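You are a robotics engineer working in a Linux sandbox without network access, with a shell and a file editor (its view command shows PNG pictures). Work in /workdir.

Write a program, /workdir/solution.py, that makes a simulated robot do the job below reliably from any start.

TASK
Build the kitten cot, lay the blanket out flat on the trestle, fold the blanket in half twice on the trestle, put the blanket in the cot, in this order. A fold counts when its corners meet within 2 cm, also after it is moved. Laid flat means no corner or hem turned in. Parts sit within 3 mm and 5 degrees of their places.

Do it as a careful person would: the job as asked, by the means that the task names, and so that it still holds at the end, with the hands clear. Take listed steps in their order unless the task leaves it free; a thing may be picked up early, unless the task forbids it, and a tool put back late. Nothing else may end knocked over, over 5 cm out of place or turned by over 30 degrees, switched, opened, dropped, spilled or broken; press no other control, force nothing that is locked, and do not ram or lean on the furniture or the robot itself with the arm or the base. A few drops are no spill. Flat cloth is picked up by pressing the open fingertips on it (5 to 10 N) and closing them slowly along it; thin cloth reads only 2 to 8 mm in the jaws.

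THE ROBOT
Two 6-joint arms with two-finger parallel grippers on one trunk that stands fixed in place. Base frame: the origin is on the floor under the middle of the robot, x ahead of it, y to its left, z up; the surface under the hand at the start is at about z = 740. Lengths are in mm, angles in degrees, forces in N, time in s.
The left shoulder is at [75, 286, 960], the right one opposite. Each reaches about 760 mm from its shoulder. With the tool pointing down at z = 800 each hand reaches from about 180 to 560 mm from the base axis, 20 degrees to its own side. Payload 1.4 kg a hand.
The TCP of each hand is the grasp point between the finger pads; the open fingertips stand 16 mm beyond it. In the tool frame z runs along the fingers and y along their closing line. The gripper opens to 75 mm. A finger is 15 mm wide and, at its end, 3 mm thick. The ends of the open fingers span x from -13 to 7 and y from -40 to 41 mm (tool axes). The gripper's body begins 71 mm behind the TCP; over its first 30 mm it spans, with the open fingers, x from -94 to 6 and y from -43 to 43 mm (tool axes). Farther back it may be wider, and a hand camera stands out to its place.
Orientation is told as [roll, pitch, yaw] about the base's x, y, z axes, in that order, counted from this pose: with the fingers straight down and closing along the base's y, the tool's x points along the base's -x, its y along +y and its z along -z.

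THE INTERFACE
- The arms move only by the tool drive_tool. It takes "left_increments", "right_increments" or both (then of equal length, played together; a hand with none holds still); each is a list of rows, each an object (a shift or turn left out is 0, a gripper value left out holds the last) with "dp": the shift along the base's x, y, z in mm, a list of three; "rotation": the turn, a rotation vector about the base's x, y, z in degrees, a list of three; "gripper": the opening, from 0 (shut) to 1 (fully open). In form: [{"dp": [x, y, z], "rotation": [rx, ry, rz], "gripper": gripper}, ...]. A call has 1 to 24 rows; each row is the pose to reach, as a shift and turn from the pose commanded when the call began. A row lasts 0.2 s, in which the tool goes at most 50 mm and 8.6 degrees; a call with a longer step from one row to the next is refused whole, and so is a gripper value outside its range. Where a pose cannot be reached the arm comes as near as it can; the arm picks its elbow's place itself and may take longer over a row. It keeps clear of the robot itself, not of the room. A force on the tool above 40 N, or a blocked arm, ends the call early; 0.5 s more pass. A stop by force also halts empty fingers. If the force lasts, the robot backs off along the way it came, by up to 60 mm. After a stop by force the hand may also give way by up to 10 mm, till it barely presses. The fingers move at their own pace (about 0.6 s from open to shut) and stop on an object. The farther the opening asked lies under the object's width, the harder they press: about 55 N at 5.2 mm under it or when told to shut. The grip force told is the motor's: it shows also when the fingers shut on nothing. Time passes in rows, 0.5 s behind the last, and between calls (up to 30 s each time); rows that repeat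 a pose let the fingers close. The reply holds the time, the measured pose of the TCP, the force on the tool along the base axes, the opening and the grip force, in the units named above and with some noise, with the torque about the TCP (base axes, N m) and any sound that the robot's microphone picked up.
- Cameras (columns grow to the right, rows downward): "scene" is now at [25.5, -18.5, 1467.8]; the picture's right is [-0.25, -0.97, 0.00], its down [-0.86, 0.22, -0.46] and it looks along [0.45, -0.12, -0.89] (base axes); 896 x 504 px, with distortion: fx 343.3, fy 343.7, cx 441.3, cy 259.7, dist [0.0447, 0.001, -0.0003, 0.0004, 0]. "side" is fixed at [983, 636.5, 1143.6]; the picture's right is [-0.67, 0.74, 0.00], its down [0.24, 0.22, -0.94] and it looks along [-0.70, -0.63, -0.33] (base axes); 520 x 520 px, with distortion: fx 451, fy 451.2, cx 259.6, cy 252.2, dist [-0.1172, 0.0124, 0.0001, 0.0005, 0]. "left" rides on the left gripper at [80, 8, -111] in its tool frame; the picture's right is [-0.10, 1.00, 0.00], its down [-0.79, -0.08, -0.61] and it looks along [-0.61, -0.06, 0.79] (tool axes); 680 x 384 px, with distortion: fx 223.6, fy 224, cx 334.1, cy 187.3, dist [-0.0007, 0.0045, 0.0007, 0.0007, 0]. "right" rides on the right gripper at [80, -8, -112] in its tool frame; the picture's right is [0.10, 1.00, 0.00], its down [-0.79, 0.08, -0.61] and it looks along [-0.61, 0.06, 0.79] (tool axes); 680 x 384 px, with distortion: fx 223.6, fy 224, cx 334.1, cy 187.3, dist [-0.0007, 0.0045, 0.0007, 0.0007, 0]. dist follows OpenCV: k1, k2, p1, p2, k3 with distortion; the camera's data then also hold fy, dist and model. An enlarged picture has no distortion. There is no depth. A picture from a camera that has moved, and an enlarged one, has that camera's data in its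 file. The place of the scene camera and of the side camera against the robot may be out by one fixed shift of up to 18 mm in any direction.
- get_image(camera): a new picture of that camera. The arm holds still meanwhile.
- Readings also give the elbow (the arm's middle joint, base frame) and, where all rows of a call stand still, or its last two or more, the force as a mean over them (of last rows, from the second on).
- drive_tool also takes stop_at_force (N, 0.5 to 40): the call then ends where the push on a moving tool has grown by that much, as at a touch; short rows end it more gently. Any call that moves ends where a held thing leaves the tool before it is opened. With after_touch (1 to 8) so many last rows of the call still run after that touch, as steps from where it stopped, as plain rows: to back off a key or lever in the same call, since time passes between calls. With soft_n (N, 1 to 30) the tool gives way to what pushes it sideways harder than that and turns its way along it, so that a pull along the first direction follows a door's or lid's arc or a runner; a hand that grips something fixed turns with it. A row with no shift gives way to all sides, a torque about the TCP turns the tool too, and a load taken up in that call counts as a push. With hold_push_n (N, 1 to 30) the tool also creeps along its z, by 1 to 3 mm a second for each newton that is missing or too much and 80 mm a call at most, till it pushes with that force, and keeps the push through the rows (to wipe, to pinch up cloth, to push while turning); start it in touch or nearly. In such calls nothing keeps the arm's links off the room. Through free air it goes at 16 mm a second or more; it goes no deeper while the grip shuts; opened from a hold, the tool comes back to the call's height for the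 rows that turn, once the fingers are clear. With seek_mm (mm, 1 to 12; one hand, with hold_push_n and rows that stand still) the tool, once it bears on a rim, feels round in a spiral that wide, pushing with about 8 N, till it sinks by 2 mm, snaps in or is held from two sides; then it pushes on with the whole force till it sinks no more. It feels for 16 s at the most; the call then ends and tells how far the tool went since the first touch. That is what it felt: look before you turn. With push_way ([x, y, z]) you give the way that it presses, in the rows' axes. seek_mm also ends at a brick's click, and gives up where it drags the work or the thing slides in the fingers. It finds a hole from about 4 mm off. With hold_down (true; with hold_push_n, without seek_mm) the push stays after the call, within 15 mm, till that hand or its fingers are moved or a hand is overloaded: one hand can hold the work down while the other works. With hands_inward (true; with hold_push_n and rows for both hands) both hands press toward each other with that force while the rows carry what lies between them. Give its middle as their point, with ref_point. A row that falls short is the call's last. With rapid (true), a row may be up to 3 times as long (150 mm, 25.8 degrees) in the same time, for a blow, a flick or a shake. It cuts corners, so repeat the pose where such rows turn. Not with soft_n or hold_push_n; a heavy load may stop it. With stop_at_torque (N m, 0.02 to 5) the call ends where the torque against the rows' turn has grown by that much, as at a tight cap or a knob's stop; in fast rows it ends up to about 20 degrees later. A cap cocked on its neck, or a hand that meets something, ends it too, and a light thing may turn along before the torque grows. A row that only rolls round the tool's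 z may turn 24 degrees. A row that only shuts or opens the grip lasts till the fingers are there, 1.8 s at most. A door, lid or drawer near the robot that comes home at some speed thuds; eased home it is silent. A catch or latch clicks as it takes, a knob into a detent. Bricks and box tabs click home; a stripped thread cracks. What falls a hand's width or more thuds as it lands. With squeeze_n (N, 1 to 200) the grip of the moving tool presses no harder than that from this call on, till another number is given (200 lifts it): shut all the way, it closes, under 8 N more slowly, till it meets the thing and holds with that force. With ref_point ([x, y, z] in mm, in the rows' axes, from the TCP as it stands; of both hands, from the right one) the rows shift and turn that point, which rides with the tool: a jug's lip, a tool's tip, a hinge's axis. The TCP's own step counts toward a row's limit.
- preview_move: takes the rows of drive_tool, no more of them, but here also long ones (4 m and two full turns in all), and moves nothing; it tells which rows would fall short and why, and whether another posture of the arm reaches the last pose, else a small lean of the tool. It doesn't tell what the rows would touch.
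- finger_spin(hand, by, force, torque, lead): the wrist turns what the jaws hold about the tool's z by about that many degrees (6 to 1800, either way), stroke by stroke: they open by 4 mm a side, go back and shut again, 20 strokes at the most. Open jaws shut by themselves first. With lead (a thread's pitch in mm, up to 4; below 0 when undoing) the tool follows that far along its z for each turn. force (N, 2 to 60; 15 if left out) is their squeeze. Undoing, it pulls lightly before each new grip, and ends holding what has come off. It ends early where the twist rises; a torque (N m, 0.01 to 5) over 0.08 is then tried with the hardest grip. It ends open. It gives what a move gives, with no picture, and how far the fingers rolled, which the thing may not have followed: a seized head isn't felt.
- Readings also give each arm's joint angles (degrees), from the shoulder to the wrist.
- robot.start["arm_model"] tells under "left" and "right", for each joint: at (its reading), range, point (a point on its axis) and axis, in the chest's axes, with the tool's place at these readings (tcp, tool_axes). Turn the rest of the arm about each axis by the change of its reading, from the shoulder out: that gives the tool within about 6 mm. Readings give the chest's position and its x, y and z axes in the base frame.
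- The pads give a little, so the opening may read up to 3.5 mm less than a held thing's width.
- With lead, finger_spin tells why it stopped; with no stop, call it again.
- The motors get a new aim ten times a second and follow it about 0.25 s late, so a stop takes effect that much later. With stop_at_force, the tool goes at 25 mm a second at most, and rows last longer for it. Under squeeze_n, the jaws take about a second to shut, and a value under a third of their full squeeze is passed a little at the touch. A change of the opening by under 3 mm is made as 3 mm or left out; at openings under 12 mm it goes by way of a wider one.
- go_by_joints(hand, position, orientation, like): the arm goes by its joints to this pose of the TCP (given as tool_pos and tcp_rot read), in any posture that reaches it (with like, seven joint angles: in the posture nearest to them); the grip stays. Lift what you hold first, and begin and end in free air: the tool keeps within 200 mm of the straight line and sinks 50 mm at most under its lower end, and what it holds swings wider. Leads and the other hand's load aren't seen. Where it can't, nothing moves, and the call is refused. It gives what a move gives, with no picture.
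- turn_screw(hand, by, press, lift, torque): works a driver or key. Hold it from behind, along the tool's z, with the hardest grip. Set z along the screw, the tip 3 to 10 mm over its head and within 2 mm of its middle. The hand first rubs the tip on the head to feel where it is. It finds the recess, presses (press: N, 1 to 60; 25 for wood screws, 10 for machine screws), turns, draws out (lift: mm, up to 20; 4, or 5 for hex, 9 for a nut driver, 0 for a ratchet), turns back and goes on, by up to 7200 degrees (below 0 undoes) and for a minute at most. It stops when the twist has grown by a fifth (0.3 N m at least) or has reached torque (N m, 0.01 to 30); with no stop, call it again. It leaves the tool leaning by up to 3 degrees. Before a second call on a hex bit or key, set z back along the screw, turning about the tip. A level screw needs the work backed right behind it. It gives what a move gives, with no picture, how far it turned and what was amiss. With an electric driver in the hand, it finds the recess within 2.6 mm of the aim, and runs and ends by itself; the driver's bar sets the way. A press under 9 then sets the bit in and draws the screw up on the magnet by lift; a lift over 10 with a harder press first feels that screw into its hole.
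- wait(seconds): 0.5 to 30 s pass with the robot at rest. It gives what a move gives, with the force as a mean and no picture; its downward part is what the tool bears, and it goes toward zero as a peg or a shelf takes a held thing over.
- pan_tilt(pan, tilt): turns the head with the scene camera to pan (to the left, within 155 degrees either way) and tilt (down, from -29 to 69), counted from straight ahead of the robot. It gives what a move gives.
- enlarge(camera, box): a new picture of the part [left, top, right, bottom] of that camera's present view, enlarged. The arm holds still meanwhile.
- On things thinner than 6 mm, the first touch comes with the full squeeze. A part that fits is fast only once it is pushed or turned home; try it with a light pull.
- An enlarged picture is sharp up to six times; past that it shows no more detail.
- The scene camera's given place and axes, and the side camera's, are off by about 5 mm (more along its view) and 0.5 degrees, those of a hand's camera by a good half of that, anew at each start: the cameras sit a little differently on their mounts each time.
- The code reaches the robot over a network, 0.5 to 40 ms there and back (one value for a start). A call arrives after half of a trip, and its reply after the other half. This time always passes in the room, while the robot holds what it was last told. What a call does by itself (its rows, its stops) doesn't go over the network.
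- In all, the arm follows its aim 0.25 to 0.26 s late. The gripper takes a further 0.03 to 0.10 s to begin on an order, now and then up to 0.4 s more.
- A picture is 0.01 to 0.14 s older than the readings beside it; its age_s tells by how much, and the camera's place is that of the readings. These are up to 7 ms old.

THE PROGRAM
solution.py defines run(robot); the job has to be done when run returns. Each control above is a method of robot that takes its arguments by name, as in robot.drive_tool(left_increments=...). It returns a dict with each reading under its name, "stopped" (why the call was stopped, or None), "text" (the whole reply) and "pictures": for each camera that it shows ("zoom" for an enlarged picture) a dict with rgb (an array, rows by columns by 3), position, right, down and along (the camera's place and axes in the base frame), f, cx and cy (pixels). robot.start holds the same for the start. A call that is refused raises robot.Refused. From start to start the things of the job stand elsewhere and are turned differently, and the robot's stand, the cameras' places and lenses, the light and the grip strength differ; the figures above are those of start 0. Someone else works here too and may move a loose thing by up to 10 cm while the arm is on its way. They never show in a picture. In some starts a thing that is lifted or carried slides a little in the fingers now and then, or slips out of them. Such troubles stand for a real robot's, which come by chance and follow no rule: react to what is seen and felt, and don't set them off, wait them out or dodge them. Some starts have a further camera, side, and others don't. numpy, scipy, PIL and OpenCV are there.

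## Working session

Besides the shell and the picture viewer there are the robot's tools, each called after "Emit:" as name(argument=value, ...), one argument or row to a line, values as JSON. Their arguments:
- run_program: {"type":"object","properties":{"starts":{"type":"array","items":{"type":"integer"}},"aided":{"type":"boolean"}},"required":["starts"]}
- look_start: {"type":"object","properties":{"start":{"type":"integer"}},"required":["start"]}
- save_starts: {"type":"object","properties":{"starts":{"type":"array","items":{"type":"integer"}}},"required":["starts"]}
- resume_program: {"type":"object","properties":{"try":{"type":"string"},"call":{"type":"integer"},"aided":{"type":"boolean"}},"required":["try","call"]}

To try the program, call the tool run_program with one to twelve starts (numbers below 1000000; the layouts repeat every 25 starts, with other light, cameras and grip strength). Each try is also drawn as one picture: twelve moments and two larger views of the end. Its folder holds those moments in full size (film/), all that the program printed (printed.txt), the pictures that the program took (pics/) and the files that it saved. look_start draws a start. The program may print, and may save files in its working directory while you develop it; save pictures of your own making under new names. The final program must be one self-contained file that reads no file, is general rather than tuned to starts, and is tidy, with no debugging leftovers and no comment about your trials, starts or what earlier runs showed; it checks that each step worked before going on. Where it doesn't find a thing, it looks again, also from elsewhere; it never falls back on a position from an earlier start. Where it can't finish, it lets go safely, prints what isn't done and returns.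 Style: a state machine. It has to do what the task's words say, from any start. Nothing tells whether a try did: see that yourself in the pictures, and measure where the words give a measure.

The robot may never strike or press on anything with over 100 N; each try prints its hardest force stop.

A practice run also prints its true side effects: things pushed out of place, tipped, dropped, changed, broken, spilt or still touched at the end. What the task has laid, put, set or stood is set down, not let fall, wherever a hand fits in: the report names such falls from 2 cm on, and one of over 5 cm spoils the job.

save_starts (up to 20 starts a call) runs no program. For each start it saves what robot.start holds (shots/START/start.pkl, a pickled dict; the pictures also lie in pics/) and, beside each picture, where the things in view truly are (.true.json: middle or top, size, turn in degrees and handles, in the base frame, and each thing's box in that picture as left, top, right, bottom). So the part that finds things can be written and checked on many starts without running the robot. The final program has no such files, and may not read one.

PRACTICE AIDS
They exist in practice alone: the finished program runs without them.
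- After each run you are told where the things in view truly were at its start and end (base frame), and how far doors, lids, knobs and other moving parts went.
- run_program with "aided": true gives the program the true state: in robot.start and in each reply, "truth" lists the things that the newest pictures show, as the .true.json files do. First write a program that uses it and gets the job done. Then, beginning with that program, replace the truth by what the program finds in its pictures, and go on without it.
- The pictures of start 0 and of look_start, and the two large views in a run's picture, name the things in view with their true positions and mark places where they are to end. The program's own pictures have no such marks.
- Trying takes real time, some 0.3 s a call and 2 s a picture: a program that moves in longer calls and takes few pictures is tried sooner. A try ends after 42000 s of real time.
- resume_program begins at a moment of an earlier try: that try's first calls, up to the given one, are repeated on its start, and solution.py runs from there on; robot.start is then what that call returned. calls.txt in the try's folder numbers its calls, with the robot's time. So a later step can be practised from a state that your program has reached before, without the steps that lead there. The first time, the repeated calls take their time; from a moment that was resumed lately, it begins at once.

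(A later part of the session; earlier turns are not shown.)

```bash
cd /workdir; cat src/i_fold.py
```

```text
# ---------------------------------------------------------------- folding

Q = dict(deep=43, lead={1: (-13, -11, 0), -1: (7, -13, 0)}, lead2={1: (8, 2, 0), -1: (-6, -15, 0)}, ldepth=55, rslant=20, inset=18, splay=45, nod=30, short=26, drag=20, low=22, aside=3, gap=36, tilt=30, stroke=15)


def rectangle(outline, way):
    """Where the four sides of an outline meet, counter-clockwise from the near right as seen along a heading."""
    points = outline.points[:, :2]
    box = cv2.boxPoints(cv2.minAreaRect(points.astype(np.float32))).astype(float)
    box = np.array([box[np.argmax(unit(box - box.mean(0)) @ toward(way + angle)[:2])] for angle in (-135, -45, 45, 135)])

    def side(start, end, across):
        run, inset = (points - start) @ unit(end - start), (points - start) @ unit(across - start)
        near = points[(inset < 50) & (run > 35) & (run < 120)]
        if len(near) < 10:
            raise Trouble("the blanket doesn't lie as a rectangle")
        x, y, *point = cv2.fitLine(near.astype(np.float32), cv2.DIST_HUBER, 0, 0.01, 0.01).ravel()
        return -y, x, np.dot((-y, x), point)

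    lines = np.array([(side(corner, before, after), side(corner, after, before))
                      for before, corner, after in zip(np.roll(box, 1, 0), box, np.roll(box, -1, 0))])
    return np.array([at_height(np.linalg.solve(pair[:, :2], pair[:, 2]), TABLE_Z) for pair in lines])


def misfit(outline, way, size):
    """By how many mm an outline's sides miss a size, and by how many it strays from sharp corners and fair sides."""
    if abs(outline.area / np.prod(size) - 1) < 0.2:
        with contextlib.suppress(Trouble):
            corners = rectangle(outline, way)
            sides = np.roll(corners, -1, 0) - corners
            dents = np.abs(np.cross(unit(sides), outline.points[:, None] - corners)[..., 2]).min(1)
            gaps = norm((outline.points[:, None] - corners)[..., :2]).min(0)
            trace("misfit", norm(sides), dents.max(), gaps)
            return np.abs(norm(sides) - np.tile(size, 2)).max(), max(dents.max() / 2, gaps.max())
    return np.inf, np.inf


class Fold:
    """The way of the hands that bring one edge of the lying blanket over onto the opposite one.

    corners run counter-clockwise from the right end of the edge that is lifted, as seen along the fold;
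    sides tells for each hand whether it takes the left end (1) or the right one (-1).
    On its way up, the edge draws the rest of the blanket after it by a drag. Close to the robot's body it is pinched farther in.
    """

    def __init__(self, outline, corners, sides, layers, drag, body):
        self.outline, self.sides, self.layers, self.drag = outline, sides, layers, drag
        run = corners[[1, 2]].mean(0) - corners[[0, 3]].mean(0)
        self.way, self.length = heading(run), norm(run)
        self.starts = {hand: corners[(3 + 3 * side) // 2] for hand, side in sides.items()}
        self.ends = {hand: corners[(3 + side) // 2] for hand, side in sides.items()}
        self.flaps, self.nips = {}, {}
        for hand, side in sides.items():
            loose, deeper = layers > 1 and side > 0, max(58 - body.distance(self.starts[hand] + 120 * EZ), 0) * (layers == 1)
            self.flaps[hand] = 19 + 4 * layers + deeper
            self.nips[hand] = corner_nip(self.starts[hand] + deeper * toward(self.way), self.way - 45 * side,
                                         Q["deep"] if loose else 38 + 6 * layers, step=P["step"] * loose).facing(self.way)

    def point(self, hand, corners, run, up):
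        """The fingers at a crease gather more cloth, so they come down farther in."""
        inset = Q["inset"] + 22 * (corners is self.ends and self.layers > 1 > self.sides[hand])
        return corners[hand] + turn(EZ, self.way) @ (run, -self.sides[hand] * inset, up)

    def station(self, hand, point, share, **options):
        """The fingers turn from the hanging cloth to the lying one as the share of it that lies grows."""
        side = self.sides[hand]
        care = (np.array([0.4, 0.15, 0.25]) + 0.5 * (share == 1)) * (1.4 ** side if self.layers > 1 else 1)
        return Station(point, self.way + Q["splay"] * side * share, -Q["nod"] * share, care, sway=-25 * side * (1 - share), **options)

    def tug(self):
        return {hand: [Station(self.point(hand, self.starts, 6, 24), nip.closing, care=(0.6, 0.3, 0.6), margin=4, give=15)]
                for hand, nip in self.nips.items()}

    def lift(self):
        lying, stations = self.length / 2 + 25, {}
        line = self.length - self.drag - lying - 42
        for hand, flap in self.flaps.items():
            free = self.length - flap
            high = np.interp(lying, *trailing(free, np.linspace(0, free - 1, 50)))
            course = [(12 + line / 4, 0.4 * high), (0.6 * line, 0.75 * high), (line, high), (line + 10, free - lying + 35)]
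            stations[hand] = [self.station(hand, self.point(hand, self.starts, *stop), 0, give=30) for stop in course]
            stations[hand][-1].shown = np.concatenate([np.linspace(*self.ends.values(), 3) - (self.drag + back) * toward(self.way) for back in (0, 30, 90)])
        return stations

    def descent(self, drag=0.0):
        stations = {}
        for hand, flap in self.flaps.items():
            free = self.length / 2 - flap
            course = [(*trailing(free, share * free, 0.25), share) for share in (0, 0.15, 0.4, 0.65)] + [(free, 11, 1)]
            stations[hand] = [self.station(hand, self.point(hand, self.ends, run - drag - self.length / 2, up + 6 * self.layers), share,
                                           opening=20, margin=4, give=0) for run, up, share in course]
        return stations

    def course(self):
        return {hand: self.lift()[hand][2:] + row[2::2] for hand, row in self.descent(self.drag).items()}

    def slide(self, hand, outline, drag):
        """How the corner that a hand is to meet has slid."""
        offsets = self.ends[hand] - self.outline.points
        return outline.follow(self.outline, (norm(offsets) < 260) & (offsets @ toward(self.way) < 160), shift(-drag * toward(self.way)))

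    def gauge(self, hand, outline, hold):
        """Measures the flap in a hand by how far the taut cloth reaches from it."""
        with contextlib.suppress(Unseen):
            end = apply(self.slide(hand, outline, 18), self.ends[hand])
            flap = (self.ends[hand] - self.starts[hand] - end + hold) @ toward(self.way)
            self.flaps[hand] += 0.4 * self.layers * (np.clip(flap, 12, 55) - self.flaps[hand])
        trace("flap", hand, self.flaps[hand], flap=(self, hand, outline, hold))

    def aim(self, outline, leads):
        """Follows the corners that are to be met, and gives them; a hidden one is taken to have slid like the other."""
        slides = {}
        for hand in HANDS:
            with contextlib.suppress(Unseen):
                slides[hand] = self.slide(hand, outline, self.drag)
                slides.setdefault(OTHER[hand], slides[hand])
        if not slides:
            raise Unseen("too little of the blanket's hem is in sight")
        self.way += np.mean([heading(slide[:3, 0]) for slide in slides.values()])
        met = {hand: apply(slides[hand], self.ends[hand]) for hand in HANDS}
        self.ends = {hand: met[hand] + turn(EZ, self.way) @ leads[side] for hand, side in self.sides.items()}
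        return met


class Transfer:
    """The way of the hands that carry the folded blanket by the ends of its open long edge and lay it across the cot.

    The right hand scoops up the four corners while the left one pins the layers behind them.
    """

    def __init__(self, outline, corners):
        way, rim = heading(corners[[0, 3]].mean(0) - corners[1:3].mean(0)), outline.picture.raised(outline.points, TABLE_Z + 12)
        low, high = np.percentile(rim @ turn(EZ, way), (5, 95), 0)
        self.start, self.length = frame(turn(EZ, way)) @ shift(low[0], (low[1] + high[1]) / 2, TABLE_Z), high[0] - low[0]
        self.inward, self.slants = way - 45, {"left": 45, "right": -Q["rslant"]}
        self.corner = apex(rim, self.inward)
        right = self.corner + 16 * toward(way - 90)
        self.pin = right + (P["scoop"] + Q["gap"]) * toward(way + self.slants["right"])
        self.nips = {"left": corner_nip(apex(rim, way + 45), way + self.slants["left"], Q["ldepth"], care=(2, 1, 4), step=P["rise"]),
                     "right": corner_nip(right, way + self.slants["right"], P["scoop"], care=(1, 2, 4), step=P["rise"])}
        self.holds = {hand: apply(inverse(self.start), nip.point) for hand, nip in self.nips.items()}
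        self.hanging, self.last = self.length - self.holds["right"][0] + 17, (self.holds["right"][0] - Q["short"], Q["low"])

    def slide(self):
        """The slide that brings the four corners within reach of the scoop and leaves room for the cot on their right."""
        reach = at_height(self.corner - 55 * toward(self.inward) - ARM_BASE["right"], 0)
        wanted = np.maximum(reach, 150 * EY)
        return wanted * min(475 / norm(wanted), 1) - reach

    def bed(self, cot):
        """Where in the cot the held edge is to lie."""
        return min((cot @ frame(turn(EZ, way)) @ shift(10 - self.length / 2, -Q["aside"], COT_FLOOR) for way in (-90, 90)), key=lambda bed: bed[0, 0])

    def strain(self, cot):
        """How far the hands must stretch, huddle up to the body or turn, to lay the blanket in a cot that stands so."""
        bed = self.bed(cot)
        points = apply(bed, [[(run, hold[1], 0) for run in (self.length, 30)] for hold in self.holds.values()])
        reach = norm((points - [[ARM_BASE[hand]] for hand in self.holds])[..., :2])
        return (((np.maximum(reach - 560, 0) / 50) ** 2 + (np.maximum(270 - points[..., 0], 0) / 25) ** 2).sum()
                + ((heading(-bed[:3, 0]) + 12) / 15) ** 2)

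    def stations(self, place, course):
        """Near the ground, the fingers turn so that the corners can fall flat from them."""
        way, stations = heading(place[:3, 0]), {hand: [] for hand in HANDS}
        for run, up in course:
            low = np.clip(1.3 - up / 100, 0, 1)
            left, right = (apply(place, hold + (run - self.holds["right"][0], 0, up)) for hold in self.holds.values())
            options = dict(nod=Q["tilt"] * low, opening=20, margin=2, give=30 * (low == 0))
            stations["left"].append(Station(left + max(28 - up, 0) * EZ, way + self.slants["left"] * low, care=(0.6, 0.2, 0.4), **options))
            stations["right"].append(Station(right, way + self.slants["right"] * low, care=(0.7, 0.4, 0.6), sway=15 * (low - 1), **options))
        return stations

    def peel(self):
        return self.stations(self.start, [(100, 110)])

    def lift(self, cot):
        rise = self.stations(self.start, [(0.6 * self.length, self.hanging - 20), (0.6 * self.length, self.hanging + 110)])
        over = self.stations(self.bed(cot), [(0.6 * self.length, self.hanging + 85), (self.length + Q["drag"], self.hanging + 55)])
        return {hand: rise[hand] + over[hand] for hand in HANDS}

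    def descent(self, cot):
        course = [trailing(self.hanging, share * self.hanging) for share in (0.01, 0.2, 0.4, 0.6, 0.75)]
        course = [(self.length + Q["drag"] - run, up) for run, up in course if up > Q["low"] + 10]
        return self.stations(self.bed(cot), course + [self.last])

    def course(self, cot):
        """The stations that decide how to take hold; the right hand's camera is to be on the outside."""
        stations = {hand: self.lift(cot)[hand][1::2] + self.descent(cot)[hand][2:3] + self.descent(cot)[hand][-1:] for hand in HANDS}
        stations["right"][-1].flips = (0,)
        return stations

    def vacated(self):
        """The patch of the trestle that comes into view as the four corners are lifted off it."""
        patch = block(np.arange(6, 40, 2), np.arange(-30, 31, 2), [3])
        return self.corner + patch[np.abs(patch[:, 1]) < patch[:, 0]] @ turn(EZ, self.inward).T


class Folder:
    """Folds the flat blanket twice and lays it in the cot."""

    def __init__(self, cloth):
        self.cloth, self.rig, self.scene = cloth, cloth.rig, cloth.scene
        self.covered = None

    def peer(self, hand, corner, slant):
        """A close-up of a corner by a hand's camera, from above and so far aside for each mm of height."""
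        rig, view = self.rig, self.rig.hand_views[hand]
        turns, heights = attitudes(range(-180, 180, 15), *[range(-72, 73, 12)] * 2)[1], np.arange(140, 330, 30)[:, None]
        poses = np.array([frame(turns, corner + height * (EZ + slant) - turns @ view.eye) for height in heights])
        pixels = view.pixels((corner - poses[..., None, :3, 3]) @ turns)[..., 0, :]
        costs = (((pixels - (335, 90)) / (140, 25)) ** 2).sum(-1) + heights / 100
        poses, costs = poses[costs < 8], costs[costs < 8]
        costs += strain(rig, hand, poses, self.scene.boxes(), 75, 20) + np.abs(solve_arm(hand, poses)[0] - rig.posture(hand)).max(1) / 100
        if not np.isfinite(costs.min()):
            raise Trouble("the blanket's corners can't be looked at")
        pose = poses[np.argmin(costs)]
        trace("peer", hand, costs.min(), pose[:3, 3], pose[:3, 2])
        self.scene.make_way(hand, [pose])
        rig.travel({hand: pose}, self.scene.boxes(), {hand: 75})
        return rig.close_up(corner + block((-38, 38), (-38, 38), [0]), 0, hand)

    def fold(self, folds, leads):
        """Makes the easiest of some folds; leads tell how far the corners are to land from those that are seen."""
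        cloth, rig = self.cloth, self.rig
        fold = min(folds, key=lambda fold: cloth.effort(fold.nips, fold.course())) if folds[1:] else folds[0]
        trace("fold", fold.sides, fold.ends)
        cloth.take(fold.nips, fold.course())
        cloth.carry(fold.tug(), pace=0.3)
        outline = cloth.look()
        for hand in HANDS:
            fold.gauge(hand, outline, tip(rig.pose(hand)))
        cloth.carry(fold.lift(), pace=0.4)
        self.covered = fold.aim(cloth.look(), leads)["right"]
        cloth.lower(cloth.plan(fold.descent(), cloth.flips)[0],
                    {hand: (1 - side * (fold.layers - 1)) / 2 for hand, side in fold.sides.items()})
        trace("stage", stage=(cloth, fold), keep_at=(self, fold))
        cloth.let_go({hand: 15 * toward(fold.way + 45 * side) for hand, side in fold.sides.items()})

    def fold_once(self, outline, corners):
        """Folds the near half onto the far one, which it first draws within reach of both hands."""
        crease, back = (corners[[0, 3]] + corners[[1, 2]]) / 2, unit(corners[0] - corners[1])
        nearest = np.interp(corners[3, 1], (250, 300), (305, 255))
        drag = max(drag for drag in range(30, 221, 5) if drag == 30 or (self.scene.on_table(crease + drag * back, 45).all()
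                                                                        and (crease + drag * back)[:, 0].min() > nearest))
        self.fold([Fold(outline, corners, {"left": 1, "right": -1}, 1, drag, self.scene.body)], Q["lead"])

    def fold_twice(self, outline, corners):
        """Folds the left half onto the right one, aiming between the corner that was covered and the outline's."""
        axes = turn(EZ, heading(corners[1] - corners[2]))
        rim = (outline.picture.raised(outline.points, TABLE_Z + 6) - corners[1]) @ axes
        seen = corners[1] + axes @ (*rim[norm(rim) < norm(rim).min() + 30, :2].max(0) - (12, 8), 0)
        corners[1] = (seen + (self.covered if norm(self.covered - seen) < 22 else seen)) / 2 + axes @ (6, 4, 0)
        drag = np.clip(-40 - corners[1, 1], 30, LONG / 2 - 15)
        self.fold([Fold(outline, np.roll(corners, 1, 0), {"left": side, "right": -side}, 2, drag, self.scene.body) for side in (1, -1)], Q["lead2"])

    def draw_near(self, transfer):
        """Slides the folded blanket over the trestle; the soft arm trails its command by some way."""
        with self.cloth.pinned("left", transfer.corner + 130 * toward(transfer.inward), transfer.inward):
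            self.rig.move({"left": shift(transfer.slide() + 25 * unit(transfer.slide())) @ self.rig.goal["left"]}, pace=0.3)

    def tuck_in(self, transfer):
        """Lays the folded blanket in the cot; tells where in the cot its four corners are."""
        cloth, rig, cot = self.cloth, self.rig, self.scene.cot
        for hand, flip in cloth.plan(approaches(transfer.nips, transfer.course(cot)))[1].items():
            transfer.nips[hand].flips = (flip,)
        with cloth.pinned("left", transfer.pin, transfer.inward):
            cloth.take({"right": transfer.nips["right"]})
        picture = rig.close_up(transfer.vacated(), 90, "right")
        left_behind = sample(colour_masks(picture)["cloth"].astype(np.float32), picture.pixels(transfer.vacated())).mean()
        trace("taken", left_behind, tuck=cloth, marked=(picture, transfer.vacated()))
        if left_behind > 0.15:
            cloth.carry({"right": transfer.stations(transfer.start, [transfer.last])["right"]}, pace=0.4)
            raise Trouble("a layer of the blanket was left behind")
        cloth.take({"left": transfer.nips["left"]})
        cloth.carry(transfer.peel(), pace=0.4)
        trace("peeled", tuck=cloth)
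        cloth.carry(transfer.lift(cot), pace=0.4)
        rig.stay(HANDS, bias=rig.sag(HANDS, 0.7), rows=4)
        trace("over", tuck=cloth, keep_at=(self, transfer))
        return self.lay_in(transfer)

    def lay_in(self, transfer):
        cloth, rig, cot = self.cloth, self.rig, self.scene.cot
        cloth.carry(transfer.descent(cot), pace=0.4)
        trace("laid", tuck=cloth)
        out = heading(transfer.bed(cot)[:3, 0]) + 180
        cloth.let_go({hand: Q["stroke"] * toward(out + slant) for hand, slant in transfer.slants.items()})
        return apply(inverse(cot) @ transfer.bed(cot), transfer.holds["right"])
```

```bash
cd /workdir; cat src/h_cloth.py
```

```text
# ---------------------------------------------------------------- handling the blanket

LONG, SHORT = 520.0, 380.0
DIAGONAL = np.hypot(LONG, SHORT)
HEM = np.r_[block((-SHORT / 2, SHORT / 2), np.linspace(-LONG / 2, LONG / 2, 19), [0]),
            block(np.linspace(-SHORT / 2, SHORT / 2, 14), (-LONG / 2, -LONG / 3, LONG / 3, LONG / 2), [0])]
P = dict(mu=0.2, scoop=61, rise=15, step=7, floor=10, press=8, tension=12)


def trailing(length, laid, friction=0.3):
    """How far beyond a cloth's free end, and how high, it is held so that a part of it lies taut."""
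    pull, hanging = friction * laid + 1e-3, length - laid
    return laid + pull * np.arcsinh(hanging / pull), np.hypot(hanging, pull) - pull


class Nip:
    """Where the fingers are to meet on the cloth, and from how far before and beyond that point along a heading.

    The finger beyond stands higher by a step, on the layers that the finger before is to scoop off the trestle.
    """

    flips = 0, 1

    def __init__(self, point, closing, before, beyond=0.0, care=(1, 0.7, 4), step=0.0, level=TABLE_Z):
        self.point, self.closing, self.care, self.step = at_height(point, level), closing, care, step
        self.opening, self.back, self.up = before + beyond, (before - beyond) / 2, 2 + 0.8 * step * before / (before + beyond)

    def facing(self, way):
        """Counts the closing line from that end which is nearer to a heading, so that the cloth isn't twisted."""
        if abs(wrap(self.closing - way)) > 90:
            self.closing, self.back, self.step = self.closing + 180, -self.back, -self.step
        return self

    def nod(self, opening):
        return np.degrees(np.arcsin(self.step / max(opening, abs(self.step) + P["floor"])))

    def stations(self):
        """Above the cloth, open on it, and shut."""
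        first, last = self.nod(self.opening), self.nod(0)
        return [Station(self.point + 85 * EZ, self.closing, first, (0.4, 0.2, 0.4), FREE, self.opening, 6, self.back, drop=60),
                Station(self.point + self.up * EZ, self.closing, first, self.care, pinching(first), self.opening, 4, self.back, 0),
                Station(self.point + self.up * EZ, self.closing, last, self.care, pinching(last), 20, 2, self.back / 2, 0, flips=self.flips)]

    def shutting(self, start, end, share):
        """The hand's pose, between the open and the shut one, when the jaws have gone a share of their way."""
        first, now, last = (self.nod(opening * self.opening) for opening in (1, 1 - share, 0))
        pose, follow = (blend(start, end, (now - first) / (last - first)), (1.1, 1.1, 0.5)) if self.step else (start, 0.5)
        return shift(tip(start) + (self.point - tip(start)) * follow * share - tip(pose)) @ pose


def apex(rim, inward):
    """The middle of the tips that stick out at a corner of an outline."""
    along, across, _ = (rim @ turn(EZ, inward)).T
    across = across[along < along.min() + 20]
    return turn(EZ, inward) @ (along.min(), across.min() + np.ptp(across) / 2, TABLE_Z)


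def corner_nip(point, inward, depth=44, **options):
    return Nip(point + depth * toward(inward), inward, depth + 14, **options)


def approaches(nips, later):
    return {hand: nip.stations() + (later[hand] if later else []) for hand, nip in nips.items()}


class Cloth:
    """Pinches, carries and lays the blanket."""

    def __init__(self, rig, scene):
        self.rig, self.scene = rig, scene
        self.flips, self.spot, self.run_up, self.pinning = {}, None, 0.0, False

    def at(self, away, left, up=0.0):
        return apply(self.spot, (away, left, up))

    def local(self, points):
        return apply(inverse(self.spot), points)

    def way(self, degrees=0.0):
        return heading(self.spot[:3, 0]) + degrees

    def choose_spot(self, **moved):
        """Picks the place for the flat blanket: clear of the edges and of the things, in sight and near."""
        scene, eye = self.scene, self.rig.view.eye
        spots = scene.table @ np.concatenate([frame(turn(EZ, yaw), block(np.arange(-190, -60, 6), np.arange(-130, 260, 10), [0]))
                                              for yaw in range(-12, 13, 3)])
        points = apply(spots, HEM)
        edges = (scene.table_size / 2 + 5 - np.abs(apply(inverse(scene.table), points)[..., :2])).min(-1)
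        over_beam = eye + (points - eye) * (eye[2] - 899) / (eye[2] - TABLE_Z)
        rooms = np.min([edges, scene.body.distance(over_beam - 30 * EZ) - 5, scene.room(points, **dict(moved, cot=None, rack=None)),
                        scene.room(points, **dict(moved, leaflet=None)) - 12], -1)
        scores = -(np.maximum(32 - rooms, 0) ** 2).sum(0) / 20 - 0.15 * norm(spots[:, :2, 3] - (250, -20))
        self.spot = spots[np.argmax(scores)]
        self.run_up = max(far for far in range(0, 61, 5)
                          if not far or scene.room(apply(self.spot, HEM[HEM[:, 0] > 150] + far * EX), **moved).min() > 3)
        trace("spot", self.spot[:3, 3], self.way(), rooms[:, np.argmax(scores)], self.run_up)

    def look(self, region=None):
        if region is None:
            region = apply(self.spot, HEM * (1.1, 1.1, 1))
        self.scene.expect_blanket(region)
        self.scene.step_aside([hand for hand in HANDS if hand not in self.flips], region)
        outline = self.scene.find_blanket()
        trace("blanket", outline.area / LONG / SHORT, outline=outline)
        return outline

    def plan(self, stations, flips=None):
        cost, paths, flips = plan_paths(self.rig, stations, self.scene.boxes("table", "blanket"), flips,
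                                        any(hand not in stations for hand in self.flips))
        if not np.isfinite(cost):
            raise Trouble("the blanket is out of reach")
        for hand in paths:
            if OTHER[hand] not in {**paths, **self.flips} and not self.pinning:
                self.scene.make_way(hand, paths[hand])
        return paths, flips

    def effort(self, nips, later=None):
        return plan_paths(self.rig, approaches(nips, later), self.scene.boxes("table", "blanket"), None,
                          any(hand not in nips for hand in self.flips))[0]

    @contextlib.contextmanager
    def pinned(self, hand, point, way):
        """Holds the cloth down at a point meanwhile, with the shut fingers of a hand that leans toward a heading."""
        rig, offsets = self.rig, [(0, 0, 80), (0, 0, 45), (0, 0, 12), (60, 0, 100)] @ turn(EZ, way).T
        stations = [Station(point + offset, way, -36, (1, 1, 2), margin=2, give=0, flips=(1,)) for offset in offsets]
        above, near, down, clear = self.plan({hand: stations})[0][hand]
        rig.travel({hand: above}, self.scene.boxes(), {hand: 0}, more=True)
        rig.move({hand: near})
        free = rig.sag([hand])
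        rig.move({hand: down}, bias=free, pace=0.4, more=True)
        rig.stay([hand], bias={hand: free[hand] + rig.lean(hand, -7 * EZ)}, rows=2, more=True)
        self.pinning = True
        try:
            yield
        finally:
            self.pinning = False
        rig.move({hand: [shift(30 * EZ) @ rig.pose(hand), clear]}, bias=free)

    def take(self, nips, later=None):
        if not self.pinch(nips, later):
            raise Trouble("the fingers got no good hold of the blanket")

    def pinch(self, nips, later=None):
        """Presses the open fingertips on the cloth, closes them slowly and lifts; later are stations to go on to."""
        rig = self.rig
        paths, flips = self.plan(approaches(nips, later))
        downs = {hand: path[1] for hand, path in paths.items()}
        rig.travel({hand: path[0] for hand, path in paths.items()}, self.scene.boxes(),
                   {hand: nip.opening for hand, nip in nips.items()}, more=True)
        rig.move({hand: shift(22 * EZ) @ pose for hand, pose in downs.items()})
        rig.move(downs, bias=rig.sag(nips), more=True)
        free = {hand: rig.bias[hand] for hand in nips}

        def pressing():
            return {hand: free[hand] + rig.lean(hand, -P["press"] * EZ) for hand in nips}

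        rig.stay(nips, bias=pressing(), rows=2)
        trace("pressed", [(tip(rig.pose(h)) - tip(rig.goal[h]), rig.goal[h][:3, 2]) for h in nips], peek=(self, nips))
        with contextlib.suppress(Stopped):
            for shares in itertools.pairwise(np.linspace(0, 1, 5)):
                rig.move({hand: nip.shutting(*paths[hand][1:3], shares[1]) for hand, nip in nips.items()},
                         {hand: nip.opening * np.subtract(1, shares) for hand, nip in nips.items()},
                         bias=pressing(), rows=2, more=shares[1] < 1)
                trace("closing", peek=(self, nips), quiet=not PEEK)
        with contextlib.suppress(Stopped):
            if any(rig.opening[hand] for hand in nips):
                rig.stay(nips, dict.fromkeys(nips, 0))
        with contextlib.suppress(Stopped):
            rig.move({hand: shift(45 * EZ) @ rig.goal[hand] for hand in nips}, bias=free, pace=0.5)
        trace("pinched", [(h[0], rig.gap(h), (tip(rig.pose(h)) - nips[h].point).astype(int)) for h in nips], grips=(rig, nips))
        self.flips.update({hand: flips[hand] for hand in nips if 0.8 < rig.gap(hand) < 35 and not rig.opening[hand]})
        return all(hand in self.flips for hand in nips)

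    def carry(self, stations, **options):
        self.rig.move(self.plan(stations, self.flips)[0], **options)
        if not options.get("more") and any(self.rig.gap(hand) < 0.8 for hand in stations):
            raise Trouble("the blanket slipped out")

    def line(self, course, **options):
        """Stations for both hands from rows of (away, span, up)."""
        return {hand: [Station(self.at(away, SIDE[hand] * span / 2, up), self.way(), **options)
                       for away, span, up in course] for hand in HANDS}

    def span(self):
        return norm(tip(self.rig.pose("left")) - tip(self.rig.pose("right")))

    def stretch(self):
        """Lifts the blanket and parts the hands until it is taut between them; gives their distance."""
        rig = self.rig
        self.carry(self.line([(20, 300, 220), (0, max(self.span(), 350), 425)][int(self.span() > 300):]), pace=0.6)
        while True:
            across = tip(rig.goal["left"]) - tip(rig.goal["right"])
            if norm(across) > min(self.span() + 22, DIAGONAL):
                trace("taut", norm(across), self.span())
                return self.span()
            rig.move({hand: shift(20 * SIDE[hand] * unit(across)) @ rig.goal[hand] for hand in HANDS})

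    def lay(self, hem, span, hanging):
        """Sets the hanging cloth's end down so far away, and draws the hands back and down to the near side of its place.

        The end keeps its curl and would turn under, so it is first trailed over the trestle to bend it outward.
        """
        rig, near = self.rig, max(14 - SHORT / 2, 73 - self.scene.body.distance(self.at(0, 0, 120)))
        trail = [trailing(hanging, share * hanging, P["mu"]) for share in (0.01, 0.1, 0.3, 0.45, 0.6, 0.75)]
        course = [(hem - 60, hanging + 45), (hem - 110, hanging), (hem - 110 - trail[2][0], trail[2][1])]
        course += [(hem - 110, hanging + 15), (hem, hanging + 20)] + [(hem - back, up) for back, up in trail if hem - back > near]
        course += [(max(hem - hanging - 60, near), 10)] * int(hem - near > hanging - 30)
        paths = self.plan({hand: [Station(self.at(away, side * span / 2, up), self.way(-30 * side * (up < 100)), 15 * (up < 100),
                                          (0.3, 0.3, 0.3), opening=20, margin=12 if up > 100 else 4)
                                  for away, up in course] for hand, side in SIDE.items()}, self.flips)[0]
        rig.move({hand: path[0] for hand, path in paths.items()}, pace=0.4)
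        rig.stay(paths, bias=rig.sag(paths, 0.7), rows=2, more=True)
        rig.move({hand: path[1:3] for hand, path in paths.items()}, pace=0.7)
        rig.move({hand: path[3:5] for hand, path in paths.items()}, pace=0.4)
        rig.move({hand: path[5:] for hand, path in paths.items()}, pace=0.5)
        trace("laid", [tip(self.rig.pose(h)).astype(int) for h in HANDS], hem, [self.local(tip(p[4])).astype(int) for p in paths.values()])

    def lower(self, paths, yielding):
        """Follows both hands' paths in stages; yielding tells by what share each gives way to the taut hem between them."""
        rig, eased = self.rig, np.zeros(3)
        for part in (slice(0, 1), slice(1, 3), slice(3, None), slice(-1, None)):
            across = tip(rig.goal["left"]) - tip(rig.goal["right"])
            eased += max(norm(across) - self.span() - 5, 0) * unit(across)
            with contextlib.suppress(Short):
                rig.move({hand: shift(-SIDE[hand] * yielding[hand] * eased) @ path[part] for hand, path in paths.items()}, pace=0.35)
        trace("eased", eased)
        with contextlib.suppress(Short):
            rig.settle(HANDS, 4, 1)

    def let_go(self, strokes):
        """Opens hands and smooths the cloth out with them, each by a stroke."""
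        rig, stations = self.rig, {}
        flips = {hand: self.flips[hand] for hand in strokes}
        for hand, stroke in strokes.items():
            closing, point = heading(rig.goal[hand][:3, 1]) + 180 * flips[hand], tip(rig.goal[hand])
            stations[hand] = [Station(point + share * stroke + up * EZ, closing, care=(0.4, 0.15, 0.15), opening=30, margin=2)
                              for share, up in ((1, 0), (1, 45), (0.6, 110))]
        paths = self.plan(stations, flips)[0]
        with contextlib.suppress(Stopped):
            rig.move({hand: shift(unit(stroke)) @ rig.goal[hand] for hand, stroke in strokes.items()}, dict.fromkeys(strokes, 13), rows=2)
        rig.move({hand: shift(9 * unit(stroke)) @ rig.goal[hand] for hand, stroke in strokes.items()},
                 dict.fromkeys(strokes, (13, 30, 30)), rows=4, more=True)
        self.flips = {hand: flip for hand, flip in self.flips.items() if hand not in strokes}
        rig.move(paths, pace=0.5)

    def put_down(self):
        """Lowers what the hands still hold of the blanket onto the trestle, and takes them off it."""
        rig = self.rig
        self.flips = {hand: flip for hand, flip in self.flips.items() if 0.8 < rig.gap(hand) < 20}
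        with contextlib.suppress(Trouble):
            if self.flips:
                height = max(tip(rig.goal[hand])[2] for hand in self.flips) - TABLE_Z
                if height > 70:
                    stations = self.line([(20, 260, max(height, 150)), (-90, 260, 60)])
                    self.carry({hand: stations[hand] for hand in self.flips}, pace=0.5, more=True)
                rig.move({hand: shift(np.clip(17 - height, -28, 0) * EZ) @ rig.goal[hand] for hand in self.flips}, pace=0.3, more=True)
                self.let_go({hand: 15 * toward(heading(tip(rig.goal[hand]) - self.scene.heap[0][:3, 3])) for hand in self.flips})
        self.flips = {}
        for hand in HANDS:
            with contextlib.suppress(Trouble):
                rig.stay([hand], {hand: 40}, rows=3, more=True)
                rig.move({hand: shift(max(TABLE_Z + 90 - tip(rig.goal[hand])[2], 0) * EZ) @ rig.goal[hand]}, bias=unbiased([hand]))

    def nips(self, tips):
        return {hand: corner_nip(t.point, t.inward).facing(self.way()) for hand, t in tips.items()}

    def within_reach(self, choices):
        """The first of some choices of tips, by hand, that can be pinched; None if none can."""
        return next((tips for tips in choices if self.scene.room([t.point for t in tips.values()]).min() > 0
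                     and self.effort(self.nips(tips)) < 25), None)

    def grab(self, tips, stirred=False):
        """Pinches up a tip of the outline with each hand named; where the cloth was stirred it looks for that tip anew."""
        for attempt in range(3):
            if attempt or stirred:
                seen = self.look().tips()
                tips = {hand: min(seen, key=lambda t: norm(t.point - old.point) - 40 * t.score)
                        for hand, old in tips.items() if hand not in self.flips}
            if self.pinch(self.nips(tips), None if self.flips else self.line([(100, LONG, 400)])):
                return
        raise Trouble("the fingers got no hold of the blanket")


class Spreader:
    """Lays the blanket out flat."""

    def __init__(self, cloth):
        self.cloth, self.rig, self.scene = cloth, cloth.rig, cloth.scene
        self.rng = np.random.default_rng(0)

    def trail(self, hand, length):
        """Hangs the blanket from one hand and draws it aside, so that a corner that hangs so low lies in the open."""
        cloth, side = self.cloth, SIDE[hand]
        points = [at_height((tip(self.rig.goal[hand]) + cloth.at(-50, -150 * side)) / 2, TABLE_Z + 300)]
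        points += [cloth.at(away, side * (aside * length - 145), up * length) for away, aside, up in
                   ((-80, 0, 0.83), (-80, 0, 1.06), (-70, 0.01, 1), (0, 0.41, 0.6), (30, 0.69, 0.59))]
        path = cloth.plan({hand: [Station(point, cloth.way(), care=(0.1, 0.15, 0.15)) for point in points]}, cloth.flips)[0][hand]
        self.rig.move({hand: path[:3]}, pace=0.6)
        self.rig.move({hand: path[3:]}, pace=0.4)

    def take_top_layer(self, outline, way):
        """Pinches the blanket inside its outline, far out toward a heading, also in the cot; gives the hand that holds it."""
        cloth, scene, rim = self.cloth, self.scene, outline.points[:, :2].astype(np.float32)
        points = np.array([point for point in self.rng.uniform(outline.points.min(0), outline.points.max(0), (3000, 3))
                           if cv2.pointPolygonTest(rim, point[:2], True) > 28])
        points = points[np.argsort(-points @ toward(way))]
        on_table, in_cot = (outline.picture.raised(points, TABLE_Z + floor + 20) - 15 * EZ for floor in (0, COT_FLOOR))
        points = np.r_[on_table[scene.room(on_table) > 30], in_cot[scene.room(in_cot) < -45]]
        for point in points[(np.linspace(0, 0.95, 12) ** 3 * len(points)).astype(int)]:
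            hand = min(HANDS, key=lambda hand: norm(point - ARM_BASE[hand]))
            nips = {hand: Nip(point, way, 22, 22, care=(0.2, 0.7, 4), level=point[2]).facing(cloth.way())}
            if cloth.effort(nips) < 15 and cloth.pinch(nips):
                return hand
        raise Trouble("the fingers got no hold of the blanket")

    def take_by_the_tail(self, outline, inside):
        """Takes the blanket up with one hand, and its lowest corner with the other, which it names."""
        cloth = self.cloth
        tips = sorted(outline.tips(), key=lambda t: -norm(t.point - outline.points.mean(0)) - 200 * (t.score > 0.6)
                      - 3 * min(t.point[0] - 225, 0))
        first = not inside and cloth.within_reach({hand: t} for t in tips for hand in HANDS[::1 if cloth.local(t.point)[1] > 100 else -1])
        if first:
            cloth.grab(first)
        hand = min(first) if first else self.take_top_layer(outline, cloth.way(-45))
        for length in (630, 420):
            self.trail(hand, length)
            with contextlib.suppress(Unseen):
                tips = sorted(cloth.look().tips(), key=lambda t: -t.point @ toward(cloth.way(-100 * SIDE[hand])) - 80 * t.score)
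                tail = cloth.within_reach({OTHER[hand]: t} for t in tips[:3])
                if tail:
                    cloth.grab(tail)
                    return OTHER[hand]
        raise Trouble("no corner of the blanket is within reach")

    def long_edges(self, tips, score=0.15):
        """The pairs of tips, by hand, that look like the ends of a long edge, the best first."""
        pairs = [(a, b) for a, b in itertools.permutations(tips, 2) if min(a.score, b.score) >= score
                 and LONG - 70 < norm(a.point - b.point) < LONG + 25 and (a.point - b.point) @ self.cloth.spot[:3, 1] > 400]
        pairs.sort(key=lambda pair: max(LONG - 15 - norm(pair[0].point - pair[1].point), 0) / 20
                   - sum(t.score + self.cloth.local(t.point)[0] / 400 for t in pair))
        return [dict(zip(HANDS, pair)) for pair in pairs]

    def trade(self, outline, tips, newer, doubt):
        """Gives up a hold for the free corner from which a long hem runs to the other hand; names the hand that does so.

        doubt tells how much it counts against a trade that it gives up the newer hold, for the cloth twists about the older one.
        """
        cloth, holds = self.cloth, {hand: tip(self.rig.pose(hand)) for hand in HANDS}
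        high = holds[newer][2] > TABLE_Z + 60

        def merit(hand, corner):
            hold = holds[OTHER[hand]]
            return (4 * max(outline.hem(corner.point, hold), high) + 1.5 * min(corner.score / 0.4, 1) - 4 * (corner.score < 0.04)
                    - np.interp(norm(corner.point - hold), (380, 450, 520, 600), (1, 0, 0, 1)) * (1.2 if high else 4.5) - doubt * (hand == newer))

        choices = sorted(itertools.product(HANDS, tips), key=lambda choice: -merit(*choice))
        choice = cloth.within_reach({hand: corner} for hand, corner in choices[:4])
        if not choice:
            raise Trouble("no corner of the blanket is within reach")
        hand, = choice
        trace("trade", hand, choice[hand].point, choice[hand].score, merit(hand, choice[hand]))
        cloth.let_go({hand: 15 * toward(cloth.way(135 * SIDE[hand]))})
        cloth.grab(choice, high)
        return hand

    def lay_out(self, newer):
        """Lays the blanket down from both hands until they hold a long edge and it lies taut before them."""
        cloth, traders = self.cloth, [None, newer]
        for _ in range(7):
            span = cloth.stretch()
            hanging = np.interp(span, (400, 425, 520, 620), (500, 345, 391, 320))
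            beyond = cloth.run_up if 425 < span < 520 else min(450 - cloth.spot[0, 3], cloth.run_up, 50)
            cloth.lay(SHORT / 2 + beyond, min(span + P["tension"], LONG + 20), hanging)
            outline, near = cloth.look(), cloth.local(tip(self.rig.goal["left"]))[0]
            if span > 425 and outline.area > 0.54 * LONG * SHORT:
                return cloth.let_go({hand: 15 * toward(cloth.way(135 * SIDE[hand])) for hand in HANDS})
            traders.append(self.trade(outline, [t for t in outline.tips() if cloth.local(t.point)[0] > near + 110], traders[-1],
                                      6 if traders[-1] == traders[-2] else 0.1 if span > 590 else 2))
        raise Trouble("no long edge of the blanket was found")

    def spread(self, outline, afresh):
        """One round of laying the blanket out; afresh, it trusts no tip of the outline to be a single corner."""
        edge = not afresh and self.cloth.within_reach(self.long_edges(outline.tips(), 0.15 * (outline.area < 0.72 * LONG * SHORT))[:5])
        if edge:
            self.cloth.grab(edge)
        self.lay_out("left" if edge else self.take_by_the_tail(outline, afresh))
```

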